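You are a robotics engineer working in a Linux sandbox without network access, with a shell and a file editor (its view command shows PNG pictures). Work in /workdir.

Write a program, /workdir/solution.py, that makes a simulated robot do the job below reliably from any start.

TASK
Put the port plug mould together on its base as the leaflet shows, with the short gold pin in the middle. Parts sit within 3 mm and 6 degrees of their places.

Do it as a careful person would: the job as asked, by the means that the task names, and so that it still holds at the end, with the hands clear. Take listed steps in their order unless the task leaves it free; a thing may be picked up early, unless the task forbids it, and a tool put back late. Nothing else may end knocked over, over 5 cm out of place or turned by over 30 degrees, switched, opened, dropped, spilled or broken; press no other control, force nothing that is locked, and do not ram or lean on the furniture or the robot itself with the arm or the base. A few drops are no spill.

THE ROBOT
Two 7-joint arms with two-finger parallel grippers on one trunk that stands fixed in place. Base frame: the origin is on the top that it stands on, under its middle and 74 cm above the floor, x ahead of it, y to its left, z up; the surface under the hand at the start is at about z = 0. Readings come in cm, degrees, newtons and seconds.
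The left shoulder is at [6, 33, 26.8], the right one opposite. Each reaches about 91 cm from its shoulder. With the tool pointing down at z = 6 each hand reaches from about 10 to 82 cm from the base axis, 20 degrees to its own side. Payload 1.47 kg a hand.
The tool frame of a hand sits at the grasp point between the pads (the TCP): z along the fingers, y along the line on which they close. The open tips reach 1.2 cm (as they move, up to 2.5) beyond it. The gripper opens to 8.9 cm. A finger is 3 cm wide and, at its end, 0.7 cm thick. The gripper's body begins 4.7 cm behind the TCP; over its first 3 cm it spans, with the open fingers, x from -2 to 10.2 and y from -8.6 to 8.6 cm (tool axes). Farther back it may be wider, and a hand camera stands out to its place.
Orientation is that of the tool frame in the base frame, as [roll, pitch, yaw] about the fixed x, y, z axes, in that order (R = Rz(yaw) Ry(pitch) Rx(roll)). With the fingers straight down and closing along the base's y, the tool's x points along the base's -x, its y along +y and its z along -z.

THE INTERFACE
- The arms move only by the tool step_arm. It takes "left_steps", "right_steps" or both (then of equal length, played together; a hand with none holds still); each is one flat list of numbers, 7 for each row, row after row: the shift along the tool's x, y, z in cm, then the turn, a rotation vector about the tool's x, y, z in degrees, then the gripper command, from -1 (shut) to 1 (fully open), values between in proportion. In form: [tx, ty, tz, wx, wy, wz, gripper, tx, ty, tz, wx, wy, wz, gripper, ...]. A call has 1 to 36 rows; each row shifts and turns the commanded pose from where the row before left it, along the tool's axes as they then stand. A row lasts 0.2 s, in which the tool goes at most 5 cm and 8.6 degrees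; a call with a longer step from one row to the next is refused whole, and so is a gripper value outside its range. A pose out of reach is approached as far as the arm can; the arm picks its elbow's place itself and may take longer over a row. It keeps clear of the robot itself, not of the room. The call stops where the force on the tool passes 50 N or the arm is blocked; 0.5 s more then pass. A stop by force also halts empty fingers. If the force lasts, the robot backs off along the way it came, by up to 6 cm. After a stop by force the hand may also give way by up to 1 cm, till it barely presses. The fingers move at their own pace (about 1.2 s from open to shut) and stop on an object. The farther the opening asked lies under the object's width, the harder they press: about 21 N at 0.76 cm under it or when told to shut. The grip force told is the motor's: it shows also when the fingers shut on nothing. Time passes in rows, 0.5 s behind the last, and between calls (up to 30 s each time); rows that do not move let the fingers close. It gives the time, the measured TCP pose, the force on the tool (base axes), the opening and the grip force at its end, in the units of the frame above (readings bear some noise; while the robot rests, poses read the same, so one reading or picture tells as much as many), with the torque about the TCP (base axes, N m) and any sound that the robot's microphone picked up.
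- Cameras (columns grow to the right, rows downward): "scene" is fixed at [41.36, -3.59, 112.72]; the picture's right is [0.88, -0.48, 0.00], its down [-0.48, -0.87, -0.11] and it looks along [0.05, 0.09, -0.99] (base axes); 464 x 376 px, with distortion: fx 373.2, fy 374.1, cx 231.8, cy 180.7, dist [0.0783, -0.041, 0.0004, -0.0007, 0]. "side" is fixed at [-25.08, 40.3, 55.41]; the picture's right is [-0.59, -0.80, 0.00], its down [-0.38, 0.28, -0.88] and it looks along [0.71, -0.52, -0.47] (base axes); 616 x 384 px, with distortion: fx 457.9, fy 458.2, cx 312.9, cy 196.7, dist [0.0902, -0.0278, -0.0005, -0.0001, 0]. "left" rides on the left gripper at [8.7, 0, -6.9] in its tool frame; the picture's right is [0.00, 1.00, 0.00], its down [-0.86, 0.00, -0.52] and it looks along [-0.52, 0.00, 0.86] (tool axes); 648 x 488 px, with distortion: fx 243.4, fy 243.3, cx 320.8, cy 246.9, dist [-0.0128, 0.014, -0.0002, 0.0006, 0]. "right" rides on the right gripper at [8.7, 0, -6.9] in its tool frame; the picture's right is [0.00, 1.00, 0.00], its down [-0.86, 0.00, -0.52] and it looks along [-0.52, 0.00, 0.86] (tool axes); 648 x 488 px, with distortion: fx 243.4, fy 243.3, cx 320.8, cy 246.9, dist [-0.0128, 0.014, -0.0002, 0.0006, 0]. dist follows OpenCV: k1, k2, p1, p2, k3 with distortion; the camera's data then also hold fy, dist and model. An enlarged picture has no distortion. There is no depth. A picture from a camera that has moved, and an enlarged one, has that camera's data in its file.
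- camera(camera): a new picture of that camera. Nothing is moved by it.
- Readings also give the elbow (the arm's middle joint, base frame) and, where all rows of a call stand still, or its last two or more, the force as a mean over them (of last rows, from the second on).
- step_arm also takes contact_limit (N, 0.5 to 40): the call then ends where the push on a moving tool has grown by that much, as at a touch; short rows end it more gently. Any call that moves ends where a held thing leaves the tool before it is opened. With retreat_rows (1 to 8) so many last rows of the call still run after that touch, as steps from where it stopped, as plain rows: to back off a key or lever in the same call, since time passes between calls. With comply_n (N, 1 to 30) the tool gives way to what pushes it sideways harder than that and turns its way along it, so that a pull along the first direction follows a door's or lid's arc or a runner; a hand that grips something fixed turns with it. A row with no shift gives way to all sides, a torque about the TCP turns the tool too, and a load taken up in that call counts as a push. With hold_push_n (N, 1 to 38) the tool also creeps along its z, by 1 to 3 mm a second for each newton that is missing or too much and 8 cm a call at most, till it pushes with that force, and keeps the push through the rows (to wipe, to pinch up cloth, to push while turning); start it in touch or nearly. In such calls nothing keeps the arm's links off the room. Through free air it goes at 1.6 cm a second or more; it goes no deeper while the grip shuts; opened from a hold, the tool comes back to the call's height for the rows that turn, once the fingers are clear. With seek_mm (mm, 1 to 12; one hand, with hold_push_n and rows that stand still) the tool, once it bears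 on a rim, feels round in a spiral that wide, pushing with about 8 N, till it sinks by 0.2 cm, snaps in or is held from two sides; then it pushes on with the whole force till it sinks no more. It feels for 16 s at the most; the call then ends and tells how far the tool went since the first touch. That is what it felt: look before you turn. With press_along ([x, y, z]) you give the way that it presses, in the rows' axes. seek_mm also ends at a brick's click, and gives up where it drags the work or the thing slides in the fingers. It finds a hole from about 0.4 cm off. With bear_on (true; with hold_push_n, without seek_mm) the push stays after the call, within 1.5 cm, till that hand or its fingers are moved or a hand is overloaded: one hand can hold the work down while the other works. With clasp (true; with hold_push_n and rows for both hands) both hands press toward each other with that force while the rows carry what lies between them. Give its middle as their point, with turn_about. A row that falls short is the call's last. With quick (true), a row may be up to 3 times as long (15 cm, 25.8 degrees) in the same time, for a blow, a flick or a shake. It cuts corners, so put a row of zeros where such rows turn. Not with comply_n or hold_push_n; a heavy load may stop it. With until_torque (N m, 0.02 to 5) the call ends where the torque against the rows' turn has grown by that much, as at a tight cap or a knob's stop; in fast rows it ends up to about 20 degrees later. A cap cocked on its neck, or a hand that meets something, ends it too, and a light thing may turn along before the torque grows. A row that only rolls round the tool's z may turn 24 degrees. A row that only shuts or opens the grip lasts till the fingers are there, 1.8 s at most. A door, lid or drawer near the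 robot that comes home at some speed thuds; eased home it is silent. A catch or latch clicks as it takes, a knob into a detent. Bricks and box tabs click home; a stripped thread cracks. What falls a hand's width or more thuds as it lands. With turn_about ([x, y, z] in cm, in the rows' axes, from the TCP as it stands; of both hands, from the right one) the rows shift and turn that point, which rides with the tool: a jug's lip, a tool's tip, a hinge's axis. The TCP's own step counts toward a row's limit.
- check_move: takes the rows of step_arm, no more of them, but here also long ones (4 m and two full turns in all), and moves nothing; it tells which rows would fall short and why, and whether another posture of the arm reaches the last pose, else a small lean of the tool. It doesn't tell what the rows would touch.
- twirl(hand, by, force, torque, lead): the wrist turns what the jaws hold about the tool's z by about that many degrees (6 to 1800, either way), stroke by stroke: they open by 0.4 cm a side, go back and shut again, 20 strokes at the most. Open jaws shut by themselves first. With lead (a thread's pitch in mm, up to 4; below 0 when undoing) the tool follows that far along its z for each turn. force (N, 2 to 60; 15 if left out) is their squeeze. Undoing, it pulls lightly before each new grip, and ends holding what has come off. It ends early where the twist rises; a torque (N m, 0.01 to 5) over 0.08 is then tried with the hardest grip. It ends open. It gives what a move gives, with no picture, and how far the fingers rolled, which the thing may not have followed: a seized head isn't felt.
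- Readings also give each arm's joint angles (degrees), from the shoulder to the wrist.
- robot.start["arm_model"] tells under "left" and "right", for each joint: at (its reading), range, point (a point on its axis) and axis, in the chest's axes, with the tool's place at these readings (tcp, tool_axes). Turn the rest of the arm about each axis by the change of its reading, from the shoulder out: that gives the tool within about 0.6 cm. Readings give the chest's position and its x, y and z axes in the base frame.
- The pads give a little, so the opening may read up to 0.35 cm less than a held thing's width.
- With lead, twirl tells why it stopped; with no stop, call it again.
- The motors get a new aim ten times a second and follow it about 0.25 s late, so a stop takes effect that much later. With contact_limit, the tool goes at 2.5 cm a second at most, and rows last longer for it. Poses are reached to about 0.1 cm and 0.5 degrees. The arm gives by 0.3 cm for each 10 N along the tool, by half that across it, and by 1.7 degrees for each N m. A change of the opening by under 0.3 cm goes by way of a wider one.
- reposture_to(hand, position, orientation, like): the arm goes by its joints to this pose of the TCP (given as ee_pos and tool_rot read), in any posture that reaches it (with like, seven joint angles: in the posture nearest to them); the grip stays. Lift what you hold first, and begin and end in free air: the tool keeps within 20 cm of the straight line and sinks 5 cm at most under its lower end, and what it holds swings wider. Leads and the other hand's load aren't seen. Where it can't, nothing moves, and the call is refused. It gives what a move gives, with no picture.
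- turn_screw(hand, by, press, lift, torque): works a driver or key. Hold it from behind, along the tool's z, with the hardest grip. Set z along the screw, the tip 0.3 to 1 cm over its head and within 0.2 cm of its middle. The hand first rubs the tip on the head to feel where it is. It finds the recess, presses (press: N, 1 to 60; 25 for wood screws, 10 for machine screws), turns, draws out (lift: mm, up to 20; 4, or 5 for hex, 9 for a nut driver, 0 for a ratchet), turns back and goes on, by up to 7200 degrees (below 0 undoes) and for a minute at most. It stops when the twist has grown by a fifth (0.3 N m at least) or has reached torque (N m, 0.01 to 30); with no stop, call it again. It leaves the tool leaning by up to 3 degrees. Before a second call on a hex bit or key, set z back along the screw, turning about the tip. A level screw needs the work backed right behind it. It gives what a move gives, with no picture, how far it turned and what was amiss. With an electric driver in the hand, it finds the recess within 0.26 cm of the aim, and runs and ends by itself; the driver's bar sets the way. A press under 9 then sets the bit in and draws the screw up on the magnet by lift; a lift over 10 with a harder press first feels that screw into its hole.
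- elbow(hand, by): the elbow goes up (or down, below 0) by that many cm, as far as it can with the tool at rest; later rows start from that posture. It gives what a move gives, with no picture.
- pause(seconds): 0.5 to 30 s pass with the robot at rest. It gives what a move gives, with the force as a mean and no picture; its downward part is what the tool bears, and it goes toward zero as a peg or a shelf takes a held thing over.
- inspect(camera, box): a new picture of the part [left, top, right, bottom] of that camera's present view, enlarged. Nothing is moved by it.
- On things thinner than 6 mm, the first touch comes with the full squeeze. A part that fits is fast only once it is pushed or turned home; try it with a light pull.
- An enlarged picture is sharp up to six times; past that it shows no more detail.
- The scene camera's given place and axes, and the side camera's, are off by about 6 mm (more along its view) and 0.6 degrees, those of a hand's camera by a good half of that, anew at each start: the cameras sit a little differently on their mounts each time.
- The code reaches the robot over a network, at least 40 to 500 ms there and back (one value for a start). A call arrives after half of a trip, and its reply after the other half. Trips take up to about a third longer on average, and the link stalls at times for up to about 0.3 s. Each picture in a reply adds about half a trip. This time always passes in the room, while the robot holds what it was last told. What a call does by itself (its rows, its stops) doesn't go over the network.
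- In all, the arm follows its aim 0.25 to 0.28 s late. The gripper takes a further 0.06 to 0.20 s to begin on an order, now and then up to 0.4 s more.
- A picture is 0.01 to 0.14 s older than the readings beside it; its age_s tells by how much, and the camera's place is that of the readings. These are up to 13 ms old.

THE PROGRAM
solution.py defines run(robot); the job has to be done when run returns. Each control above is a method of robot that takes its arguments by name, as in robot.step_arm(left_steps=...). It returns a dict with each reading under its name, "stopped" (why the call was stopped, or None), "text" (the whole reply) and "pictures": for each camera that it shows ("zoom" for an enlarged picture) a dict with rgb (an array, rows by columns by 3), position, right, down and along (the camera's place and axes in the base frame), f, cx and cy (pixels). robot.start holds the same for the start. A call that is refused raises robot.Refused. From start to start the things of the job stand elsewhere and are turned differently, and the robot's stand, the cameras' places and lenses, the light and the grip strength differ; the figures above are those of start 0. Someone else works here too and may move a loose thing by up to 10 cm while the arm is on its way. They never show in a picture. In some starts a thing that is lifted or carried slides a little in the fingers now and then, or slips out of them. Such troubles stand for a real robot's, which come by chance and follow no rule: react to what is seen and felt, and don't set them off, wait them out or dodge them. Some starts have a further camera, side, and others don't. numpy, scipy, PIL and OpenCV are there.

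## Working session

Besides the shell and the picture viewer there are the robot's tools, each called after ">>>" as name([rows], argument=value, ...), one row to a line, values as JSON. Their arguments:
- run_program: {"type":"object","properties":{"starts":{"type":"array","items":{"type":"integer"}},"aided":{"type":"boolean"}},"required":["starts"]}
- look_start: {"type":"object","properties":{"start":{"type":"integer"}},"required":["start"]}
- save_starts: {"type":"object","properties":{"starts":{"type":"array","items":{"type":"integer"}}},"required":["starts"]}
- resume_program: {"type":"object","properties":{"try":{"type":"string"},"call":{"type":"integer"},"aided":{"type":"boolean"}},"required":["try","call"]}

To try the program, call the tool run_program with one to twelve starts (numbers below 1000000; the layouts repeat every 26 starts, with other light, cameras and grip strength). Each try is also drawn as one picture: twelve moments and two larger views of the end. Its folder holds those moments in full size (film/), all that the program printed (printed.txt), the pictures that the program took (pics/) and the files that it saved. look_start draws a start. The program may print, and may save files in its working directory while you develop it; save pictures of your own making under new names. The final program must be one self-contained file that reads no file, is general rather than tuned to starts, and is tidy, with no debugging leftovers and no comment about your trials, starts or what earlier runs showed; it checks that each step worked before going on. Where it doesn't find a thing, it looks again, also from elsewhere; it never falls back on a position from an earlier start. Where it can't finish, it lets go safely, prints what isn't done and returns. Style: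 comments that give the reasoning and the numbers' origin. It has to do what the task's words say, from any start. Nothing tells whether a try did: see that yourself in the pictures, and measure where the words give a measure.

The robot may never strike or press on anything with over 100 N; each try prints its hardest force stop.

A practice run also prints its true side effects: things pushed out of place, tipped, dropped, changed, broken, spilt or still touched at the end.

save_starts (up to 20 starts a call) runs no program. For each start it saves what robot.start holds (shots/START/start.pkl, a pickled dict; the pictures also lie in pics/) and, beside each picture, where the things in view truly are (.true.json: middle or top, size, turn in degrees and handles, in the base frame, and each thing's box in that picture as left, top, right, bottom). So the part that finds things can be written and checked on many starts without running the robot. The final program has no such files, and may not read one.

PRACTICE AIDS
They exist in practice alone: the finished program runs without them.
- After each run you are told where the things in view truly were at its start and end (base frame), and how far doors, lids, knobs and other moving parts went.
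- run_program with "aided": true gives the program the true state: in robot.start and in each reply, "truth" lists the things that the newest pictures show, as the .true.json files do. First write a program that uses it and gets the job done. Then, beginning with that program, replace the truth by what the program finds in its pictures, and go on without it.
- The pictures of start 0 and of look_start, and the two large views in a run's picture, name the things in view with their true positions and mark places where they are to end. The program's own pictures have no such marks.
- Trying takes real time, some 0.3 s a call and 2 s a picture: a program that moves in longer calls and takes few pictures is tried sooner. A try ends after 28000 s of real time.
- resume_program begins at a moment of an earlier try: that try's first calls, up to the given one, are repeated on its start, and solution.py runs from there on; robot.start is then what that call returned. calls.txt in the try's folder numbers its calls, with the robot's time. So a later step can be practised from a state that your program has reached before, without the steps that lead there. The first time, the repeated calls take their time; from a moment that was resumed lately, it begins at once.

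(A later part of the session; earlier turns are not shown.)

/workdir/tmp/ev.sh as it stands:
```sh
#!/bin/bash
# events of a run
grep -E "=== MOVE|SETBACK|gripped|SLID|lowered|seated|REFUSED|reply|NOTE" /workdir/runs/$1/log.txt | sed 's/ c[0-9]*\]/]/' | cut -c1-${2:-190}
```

```bash
cd /workdir; for s in 35 44 50; do echo == $s; tmp/ev.sh 015_start$s 175 | grep -v -E "seated|gripped" | cut -c1-175; done
```

```text
== 35
[78 t82] === MOVE ejector plate left (79.72,0.72,-0.07 yaw121.0 lean0.0) tool (79.66,0.82,2.88 yaw-59.0 lean30.0) put
[110 t145] === MOVE ejector plate left (51.55,26.44,0.04 yaw-179.9 lean0.2) tool (51.54,26.44,2.41 yaw0.1 lean0.2) seat
[139 t190] lowered ejector plate (0.00,0.02,5.38 yaw-0.2 lean0.2) off [ 0.01 -0.01] left 3.78 of 4.3 False [0.5 0.5 1.6]
[141 t194] lowered ejector plate (-0.02,0.03,1.51 yaw-0.2 lean0.2) off [ 0.03 -0.02] left -0.09 of 4.3 False [-1.1  1.3  7.4]
[146 t201] === MOVE gold pin left (21.21,-12.12,2.51 yaw-2.1 lean0.0) tool (21.21,-12.12,8.81 yaw-32.1 lean0.0) seat
[175 t244] lowered gold pin (-0.07,0.05,2.41 yaw0.1 lean0.2) off [ 0.05 -0.04] left 0.05 of 0.4 True [ 0.1  0.2 -0.9]
[180 t251] === MOVE ejector pin left (25.67,-12.33,2.51 yaw-2.1 lean0.0) tool (25.67,-12.33,10.01 yaw-17.1 lean0.0) seat
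[209 t294] lowered ejector pin (-2.03,0.06,2.42 yaw0.4 lean0.2) off [-0.01 -0.03] left 0.05 of 0.4 False [0.3 0.  2.2]
[214 t301] === MOVE ejector pin left (16.70,-11.99,2.60 yaw-2.1 lean0.0) tool (16.70,-11.99,10.01 yaw-32.1 lean0.0) seat
[235 t331] hold [-0.06 -0.01  0.19] [ 0.06 -0.6   0.  ] 0.96 SLID
[244 t346] lowered ejector pin (1.90,0.08,2.41 yaw0.1 lean0.2) off [ 0.06 -0.06] left 0.04 of 0.4 False [-1.3  0.3  3.5]
[249 t353] === MOVE retainer plate right (69.03,-13.12,0.00 yaw90.5 lean0.0) tool (69.03,-13.12,2.37 yaw90.5 lean0.0) seat
[267 t387] SETBACK stopped (right hand): the held thing left the tool; the commanded pose is now the measured one
[423 t550] SETBACK the retainer plate is not to be found
== 44
[98 t84] === MOVE ejector plate left (59.42,43.43,-0.06 yaw76.4 lean0.0) tool (59.42,43.43,2.39 yaw76.4 lean0.0) seat
[126 t121] lowered ejector plate (-0.00,-0.01,5.36 yaw0.1 lean0.1) off [-0.    0.01] left 3.76 of 4.3 False [ 0.7  0.2 -0.8]
[128 t124] lowered ejector plate (-0.02,-0.01,1.54 yaw0.1 lean0.1) off [0.02 0.02] left -0.06 of 4.3 False [-0.8  1.9  5.3]
[133 t132] === MOVE gold pin left (26.48,-5.73,2.55 yaw16.9 lean0.0) tool (26.48,-5.73,8.81 yaw16.9 lean0.0) seat
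[161 t168] lowered gold pin (-0.03,-0.01,2.31 yaw-0.0 lean0.2) off [ 0.03 -0.04] left -0.05 of 0.4 False [ 0.5 -0.3 -0.2]
[166 t174] === MOVE ejector pin left (30.79,-4.48,2.55 yaw16.9 lean0.0) tool (30.79,-4.48,10.01 yaw16.9 lean0.0) seat
[194 t209] lowered ejector pin (-2.02,-0.06,2.27 yaw-0.2 lean0.0) off [-0.03  0.01] left -0.09 of 0.4 False [-0.1 -1.7  1.2]
[199 t215] === MOVE ejector pin left (22.14,-7.07,2.55 yaw16.9 lean0.0) tool (22.14,-7.07,10.01 yaw1.9 lean0.0) seat
[228 t250] lowered ejector pin (2.04,0.03,2.33 yaw0.0 lean0.3) off [-0.02 -0.06] left -0.03 of 0.4 True [0.6 0.7 1.3]
[233 t257] === MOVE retainer plate left (73.54,27.92,0.10 yaw154.4 lean0.0) tool (73.54,27.92,2.37 yaw-25.6 lean0.0) seat
[261 t293] lowered retainer plate (-0.08,-0.01,8.71 yaw0.2 lean0.2) off [0.04 0.05] left 5.94 of 6.4 False [0.2 0.5 0. ]
[263 t297] lowered retainer plate (-0.04,0.06,2.82 yaw0.2 lean0.2) off [ 0.05 -0.04] left 0.05 of 6.4 False [-2.1  1.   6.6]
[268 t303] === MOVE spring left (30.82,23.95,-0.00 yaw-0.0 lean0.0) tool (30.82,23.95,3.40 yaw60.0 lean0.0) seat
[297 t339] lowered spring (-3.66,0.01,5.34 yaw-0.1 lean0.2) off [-0.02 -0.03] left 1.54 of 2.1 False [ 0.6 -1.9  0.6]
[299 t341] lowered spring (-3.66,0.04,3.72 yaw-0.1 lean0.2) off [-0.01 -0.05] left -0.08 of 2.1 False [-0.9  0.3  4.5]
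[304 t348] === MOVE spring left (13.03,-21.75,-0.00 yaw-0.0 lean0.0) tool (13.33,-21.68,3.39 yaw15.0 lean15.0) seat
[321 t369] hold [-0.32  0.01  0.03] [ -0.02 -11.79   0.  ] 0.82 SLID
[333 t384] lowered spring (3.64,0.01,6.03 yaw-0.2 lean0.2) off [0.03 0.03] left 2.23 of 2.1 True [-0.4  0.3  1.3]
[340 t390] lowered spring (3.66,0.02,6.01 yaw0.3 lean0.2) off [0.04 0.02] left 2.21 of 2.1 True [0.5 0.5 1.3]
[347 t396] lowered spring (3.70,0.02,6.04 yaw0.3 lean0.2) off [ 0.01 -0.02] left 2.24 of 2.1 True [-0.5 -0.7  1. ]
[354 t401] lowered spring (3.82,0.11,5.98 yaw0.4 lean0.3) off [-0.01 -0.15] left 2.18 of 2.1 True [0.3 0.2 1.4]
[361 t407] lowered spring (3.64,-0.02,6.02 yaw0.3 lean0.1) off [0.03 0.06] left 2.22 of 2.1 True [-0.6 -0.6  0.6]
[368 t413] lowered spring (3.84,0.02,5.99 yaw0.3 lean0.3) off [-0.1  -0.11] left 2.19 of 2.1 True [-0.7 -0.2  1.6]
[375 t418] lowered spring (3.69,0.10,6.02 yaw0.3 lean0.2) off [ 0.08 -0.05] left 2.22 of 2.1 True [ 0.7 -1.2  0.5]
[382 t424] lowered spring (3.61,-0.06,6.02 yaw0.3 lean0.1) off [0.02 0.11] left 2.22 of 2.1 True [0.2 0.3 0.7]
[389 t430] lowered spring (3.76,0.07,6.01 yaw0.0 lean0.1) off [ 0.01 -0.09] left 2.21 of 2.1 True [-0.7 -0.5  1.6]
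[396 t435] lowered spring (3.61,0.09,6.03 yaw-0.0 lean0.1) off [ 0.12 -0.01] left 2.23 of 2.1 True [-0.6  0.   1.9]
[403 t441] lowered spring (3.79,-0.07,6.00 yaw0.0 lean0.3) off [-0.1  0. ] left 2.20 of 2.1 True [-0.9 -0.6  1.3]
[410 t447] lowered spring (3.74,0.13,6.00 yaw0.0 lean0.4) off [ 0.08 -0.11] left 2.20 of 2.1 True [-0.3 -1.2  1.6]
[417 t453] lowered spring (3.63,-0.05,6.03 yaw0.0 lean0.0) off [0.01 0.09] left 2.23 of 2.1 True [-0.8 -0.7  2. ]
[424 t459] lowered spring (3.99,-0.05,5.70 yaw0.0 lean0.1) off [-0.24 -0.17] left 1.90 of 2.1 True [-1.6 -2.5  0.9]
[429 t462] SETBACK the spring doesn't go in
[443 t477] lowered spring (3.68,0.06,6.00 yaw0.1 lean0.1) off [ 0.05 -0.02] left 2.20 of 2.1 True [-0.6  0.9  0.5]
[450 t483] lowered spring (3.64,0.08,6.01 yaw0.1 lean0.2) off [ 0.08 -0.02] left 2.21 of 2.1 True [-0.1  1.4  0.3]
[457 t489] lowered spring (3.67,0.01,6.00 yaw0.0 lean0.2) off [0.01 0.01] left 2.20 of 2.1 True [-0.3  1.8  0.6]
[464 t495] lowered spring (3.71,0.04,6.03 yaw0.1 lean0.3) off [ 0.   -0.04] left 2.23 of 2.1 True [-0.3  0.8 -0.2]
[471 t500] lowered spring (3.62,0.02,6.01 yaw0.1 lean0.2) off [0.08 0.04] left 2.21 of 2.1 True [0.1 1.2 0. ]
[478 t506] lowered spring (3.87,-0.02,5.83 yaw-0.2 lean0.2) off [-0.13 -0.09] left 2.03 of 2.1 True [-2.3 -1.9  1. ]
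[485 t512] lowered spring (3.97,-0.00,5.43 yaw-0.1 lean0.1) off [-0.19 -0.2 ] left 1.63 of 2.1 False [-2.3 -1.  -0.2]
[487 t514] lowered spring (3.95,0.06,3.79 yaw-0.0 lean0.2) off [-0.13 -0.23] left -0.01 of 2.1 False [0.1 2.6 5. ]
[492 t520] === MOVE spacer block left (34.75,30.55,-0.02 yaw62.4 lean0.0) tool (34.75,30.55,5.39 yaw62.4 lean0.0) seat
[500 t534] SETBACK the spacer block is not where it was
[502 t537] === MOVE spacer block left (2.75,-13.41,-0.03 yaw58.6 lean0.0) tool (2.87,-13.22,5.40 yaw-121.4 lean15.0) seat
[534 t582] lowered spacer block (-6.18,0.02,10.69 yaw0.2 lean0.1) off [-0.01 -0.03] left 9.09 of 9.6 False [ 0.4 -0.6  0.7]
[536 t587] lowered spacer block (-6.24,0.08,1.48 yaw-0.2 lean0.1) off [ 0.07 -0.03] left -0.12 of 9.6 False [-0.7 -1.5  6.1]
[545 t596] === MOVE spacer block left (28.73,36.68,-0.00 yaw58.9 lean0.0) tool (28.73,36.68,5.39 yaw58.9 lean0.0) seat
[573 t630] lowered spacer block (6.27,0.01,10.73 yaw-0.0 lean0.2) off [-0.03 -0.04] left 9.13 of 9.6 False [-2.4 -1.3  0.7]
[575 t635] lowered spacer block (6.29,0.07,1.50 yaw-0.0 lean0.0) off [-0.01 -0.11] left -0.10 of 9.6 False [-0.7  0.6  2.5]
[580 t641] === MOVE core plate left (53.64,16.11,0.07 yaw36.0 lean0.0) tool (53.63,16.10,2.49 yaw36.0 lean0.0) seat
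[609 t674] lowered core plate (-0.04,-0.02,10.69 yaw0.1 lean0.2) off [0.02 0.04] left 4.49 of 5.0 False [0.6 0.4 0.3]
[611 t677] lowered core plate (-0.03,0.06,6.19 yaw0.1 lean0.2) off [ 0.06 -0.03] left -0.01 of 5.0 False [ 0.4 -0.2  4.7]
[616 t684] === MOVE core insert left (44.93,20.62,0.00 yaw0.0 lean0.0) tool (44.93,20.62,3.63 yaw45.0 lean0.0) seat
[644 t721] lowered core insert (-2.03,-0.04,8.74 yaw0.2 lean0.0) off [0.   0.02] left 1.55 of 2.0 False [ 0.6  0.7 -1.1]
[646 t724] lowered core insert (-1.95,-0.02,7.83 yaw0.2 lean0.1) off [-0.04 -0.04] left 0.64 of 2.0 True [ 0.6 -0.7 -1. ]
[650 t728] lowered core insert (-1.95,0.01,7.72 yaw0.1 lean0.2) off [-0.02 -0.06] left 0.53 of 2.0 True [ 0.3 -2.9 -0.6]
[654 t732] lowered core insert (-1.92,0.09,7.09 yaw0.2 lean0.1) off [ 0.01 -0.14] left -0.10 of 2.0 False [-1.4 -0.3  4.5]
[659 t738] === MOVE core insert left (6.16,-4.02,0.00 yaw-0.0 lean0.0) tool (7.49,-5.34,3.20 yaw-45.0 lean22.0) put
[690 t791] === MOVE core insert left (49.00,12.02,0.00 yaw180.0 lean0.1) tool (49.00,12.02,3.63 yaw-0.0 lean0.1) seat
[718 t824] lowered core insert (1.97,0.04,8.67 yaw-0.3 lean0.1) off [-0.03 -0.03] left 1.47 of 2.0 False [-0.6  0.1 -0.4]
[720 t826] lowered core insert (1.92,0.06,7.14 yaw-0.3 lean0.1) off [ 0.02 -0.01] left -0.06 of 2.0 False [-1.5  0.7  3.1]
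[725 t832] === MOVE cavity plate left (38.58,40.58,-0.01 yaw120.8 lean0.0) tool (38.58,40.58,2.59 yaw-59.2 lean0.0) seat
[753 t868] lowered cavity plate (-0.05,-0.03,10.74 yaw-179.9 lean0.2) off [0.01 0.05] left 2.74 of 3.2 False [ 0.4  1.7 -0.6]
[755 t871] lowered cavity plate (-0.06,0.01,8.00 yaw-179.9 lean0.1) off [0.05 0.03] left -0.00 of 3.2 False [-0.7  1.1  7.6]
[760 t877] === MOVE cover plate left (50.58,29.85,0.02 yaw39.4 lean0.0) tool (50.58,29.85,2.39 yaw39.4 lean0.0) seat
[788 t912] lowered cover plate (0.03,0.02,10.72 yaw0.1 lean0.1) off [-0.   -0.03] left 0.52 of 1.0 False [ 1.  -0.6 -0.7]
[790 t914] lowered cover plate (0.04,-0.04,10.18 yaw0.1 lean0.1) off [-0.05  0.01] left -0.02 of 1.0 False [-0.2  1.4  5.7]
[795 t920] === MOVE sprue bush left (26.25,14.71,0.00 yaw-0.0 lean0.0) tool (26.23,14.72,6.12 yaw-45.0 lean0.0) seat
[823 t953] lowered sprue bush (0.02,-0.18,10.89 yaw-89.7 lean0.2) off [-0.03 -0.01] left 2.93 of 3.4 False [-1.   0.  -0.8]
[825 t956] lowered sprue bush (-0.02,-0.06,7.99 yaw-90.2 lean0.2) off [ 0.09 -0.08] left 0.03 of 3.4 False [-2.   0.3  5.4]
[830 t962] === MOVE locating ring left (31.75,-22.84,0.01 yaw0.0 lean0.0) tool (31.75,-22.84,2.49 yaw-75.0 lean0.0) seat
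[858 t999] lowered locating ring (0.02,0.01,12.06 yaw-90.1 lean0.2) off [ 0.01 -0.07] left 0.72 of 1.2 False [-0.5  0.2 -0.7]
[860 t1001] lowered locating ring (-0.05,0.01,11.33 yaw-90.1 lean0.1) off [ 0.06 -0.02] left -0.01 of 1.2 False [-1.1  1.4  4.5]
== 50
[85 t86] === MOVE ejector plate left (60.03,48.35,-0.01 yaw66.7 lean0.0) tool (60.03,48.35,2.39 yaw66.7 lean0.0) seat
[93 t100] SETBACK the ejector plate is not where it was
[99 t107] === MOVE ejector plate left (57.85,57.82,0.05 yaw63.6 lean0.0) tool (57.85,57.82,2.39 yaw63.6 lean0.0) seat
[127 t145] lowered ejector plate (0.01,-0.00,5.42 yaw-0.0 lean0.2) off [-0.02 -0.  ] left 3.82 of 4.3 False [-0.9  0.4 -0.2]
[129 t148] lowered ejector plate (-0.04,0.01,1.55 yaw-0.0 lean0.1) off [0.03 0.02] left -0.05 of 4.3 False [-1.7  0.2  4.9]
[134 t155] === MOVE gold pin left (22.82,-4.10,2.66 yaw45.5 lean0.0) tool (22.82,-4.10,8.81 yaw15.5 lean0.0) seat
[163 t192] lowered gold pin (0.01,0.06,2.36 yaw0.4 lean0.1) off [ 0.   -0.08] left -0.00 of 0.4 True [-0.7 -0.5  1. ]
[168 t199] === MOVE ejector pin left (25.93,-1.00,2.66 yaw45.5 lean0.0) tool (25.93,-1.00,10.01 yaw15.5 lean0.0) seat
[197 t237] lowered ejector pin (-2.04,-0.01,2.34 yaw0.4 lean0.1) off [-0.01  0.03] left -0.03 of 0.4 False [-0.1  0.7  3.1]
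[202 t244] === MOVE ejector pin left (19.61,-7.44,2.66 yaw45.5 lean0.0) tool (19.61,-7.44,10.01 yaw0.5 lean0.0) seat
[230 t282] lowered ejector pin (1.99,0.09,2.35 yaw0.1 lean0.3) off [-0.01 -0.06] left -0.03 of 0.4 False [1.6 0.  0.5]
[235 t288] === MOVE retainer plate left (71.12,27.83,0.03 yaw128.6 lean0.0) tool (71.12,27.83,2.37 yaw-51.4 lean0.0) seat
[263 t327] lowered retainer plate (-0.05,-0.01,8.71 yaw-179.8 lean0.1) off [-0.03  0.02] left 5.94 of 6.4 False [ 0.1 -0.2 -0.2]
[265 t331] lowered retainer plate (-0.03,0.07,2.80 yaw-179.8 lean0.1) off [ 0.01 -0.05] left 0.03 of 6.4 False [-0.6  1.7  7.2]
[270 t338] === MOVE spring left (39.73,4.95,0.00 yaw0.0 lean0.0) tool (39.73,4.95,3.40 yaw-135.0 lean0.0) seat
[299 t384] lowered spring (-3.69,0.04,5.41 yaw-0.1 lean0.3) off [ 0.   -0.03] left 1.61 of 2.1 False [-0.3  0.2  0. ]
[301 t386] lowered spring (-3.63,0.08,3.73 yaw-0.1 lean0.3) off [-0.01 -0.11] left -0.07 of 2.1 True [-0.9  0.2 -0.3]
[306 t393] === MOVE spring left (-8.02,6.23,-0.00 yaw-0.0 lean0.0) tool (-9.41,7.03,3.17 yaw150.0 lean32.0) seat
[326 t434] SETBACK no way for the left arm
[342 t459] lowered spring (3.77,-0.02,5.49 yaw-0.0 lean0.0) off [-0.06 -0.04] left 1.69 of 2.1 False [-1.9 -2.4  1.9]
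[344 t462] lowered spring (3.77,0.04,3.81 yaw-0.2 lean0.0) off [-0.02 -0.08] left 0.01 of 2.1 False [-3.1  0.5  6.4]
[349 t469] === MOVE spacer block left (32.21,-17.53,-0.01 yaw3.8 lean0.0) tool (32.21,-17.53,5.39 yaw3.8 lean0.0) seat
[378 t506] lowered spacer block (-6.23,0.04,10.69 yaw-0.2 lean0.1) off [ 0.03 -0.02] left 9.09 of 9.6 False [ 0.4 -1.  -0.8]
[380 t512] lowered spacer block (-6.25,0.03,1.51 yaw-0.2 lean0.1) off [0.04 0.  ] left -0.09 of 9.6 False [ 0.5 -0.8  1.5]
[385 t518] === MOVE spacer block left (20.20,3.17,-0.01 yaw-165.9 lean0.0) tool (20.20,3.17,5.39 yaw14.1 lean0.0) seat
[398 t538] SETBACK stopped in row 5 (left hand): the held thing left the tool; the commanded pose is now the measured one
[405 t546] === MOVE spacer block left (20.42,3.37,-0.01 yaw15.0 lean0.0) tool (20.42,3.37,5.39 yaw15.0 lean0.0) seat
[433 t580] lowered spacer block (6.24,-0.01,10.71 yaw-0.1 lean0.2) off [-0.02 -0.03] left 9.11 of 9.6 False [ 0.1  0.1 -0.9]
[435 t586] lowered spacer block (6.21,0.01,1.51 yaw0.0 lean0.2) off [ 0.01 -0.01] left -0.09 of 9.6 False [-2.2 -1.9  2.6]
[440 t593] === MOVE core plate left (61.27,17.33,0.07 yaw40.3 lean0.0) tool (61.26,17.32,2.49 yaw40.3 lean0.0) seat
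[469 t631] lowered core plate (-0.04,0.04,10.76 yaw-0.0 lean0.2) off [ 0.06 -0.  ] left 4.56 of 5.0 False [ 0.1 -0.4 -1.1]
[471 t635] lowered core plate (-0.02,0.03,6.19 yaw-0.1 lean0.1) off [ 0.04 -0.01] left -0.01 of 5.0 False [-1.7  1.3  2.4]
[476 t642] === MOVE core insert left (47.06,7.63,-0.00 yaw-0.0 lean0.0) tool (47.06,7.63,3.63 yaw45.0 lean0.0) seat
[504 t678] lowered core insert (-2.00,0.05,8.73 yaw-0.0 lean0.0) off [0.03 0.03] left 1.51 of 2.0 False [-0.7 -0.2  0.4]
[506 t680] lowered core insert (-2.03,0.08,7.16 yaw0.1 lean0.1) off [0.06 0.03] left -0.06 of 2.0 False [-0.5  1.8  4.3]
[511 t687] === MOVE core insert left (40.27,-0.86,0.00 yaw-0.0 lean0.0) tool (40.27,-0.86,3.63 yaw30.0 lean0.0) seat
[539 t723] lowered core insert (1.91,0.01,8.79 yaw-0.3 lean0.1) off [0.06 0.09] left 1.58 of 2.0 False [-0.6  0.1 -1.3]
[541 t726] lowered core insert (1.99,0.07,7.17 yaw-0.3 lean0.1) off [ 0.04 -0.01] left -0.04 of 2.0 False [-1.8  0.7  4.5]
[546 t732] === MOVE cavity plate left (41.85,44.05,-0.11 yaw65.2 lean0.0) tool (41.85,44.05,2.59 yaw65.2 lean0.0) seat
[574 t768] lowered cavity plate (-0.00,-0.00,10.78 yaw0.0 lean0.1) off [-0.    0.01] left 2.78 of 3.2 False [2.6 0.8 0.9]
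[576 t771] lowered cavity plate (-0.04,0.03,7.95 yaw-0.1 lean0.2) off [0.06 0.01] left -0.05 of 3.2 False [-0.1  1.2  8.1]
[581 t778] === MOVE cover plate left (51.49,24.75,-0.02 yaw74.2 lean0.0) tool (51.49,24.75,2.39 yaw74.2 lean0.0) seat
[609 t814] lowered cover plate (-0.01,0.02,10.69 yaw0.0 lean0.2) off [ 0.02 -0.01] left 0.49 of 1.0 False [-0.3  0.8  0.7]
[611 t816] lowered cover plate (0.01,0.01,10.14 yaw-0.1 lean0.1) off [-0.   -0.01] left -0.06 of 1.0 False [-0.1  0.1  5.2]
[616 t823] === MOVE sprue bush left (10.00,-2.46,0.00 yaw0.0 lean0.0) tool (9.97,-2.46,6.12 yaw-0.0 lean0.0) seat
[635 t849] hold [ 0.09 -0.01  0.36] [0.08 1.09 0.  ] 1.00 SLID
[644 t858] lowered sprue bush (-0.03,0.04,10.88 yaw-0.2 lean0.2) off [0.07 0.01] left 2.95 of 3.4 False [-0.4  0.8  0.3]
[646 t861] lowered sprue bush (0.04,0.06,8.01 yaw-0.2 lean0.1) off [ 0.04 -0.06] left 0.08 of 3.4 False [-1.9  3.3  6.3]
[651 t868] === MOVE locating ring right (22.12,19.72,0.00 yaw-0.0 lean0.0) tool (22.12,19.72,2.49 yaw75.0 lean0.0) seat
[681 t909] lowered locating ring (0.12,0.11,12.10 yaw29.8 lean0.1) off [-0.   -0.02] left 0.74 of 1.2 False [1.9 1.4 1.4]
[683 t912] lowered locating ring (0.11,0.12,11.35 yaw29.8 lean0.1) off [ 0.01 -0.02] left -0.01 of 1.2 False [ 0.3 -1.8  6. ]
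```

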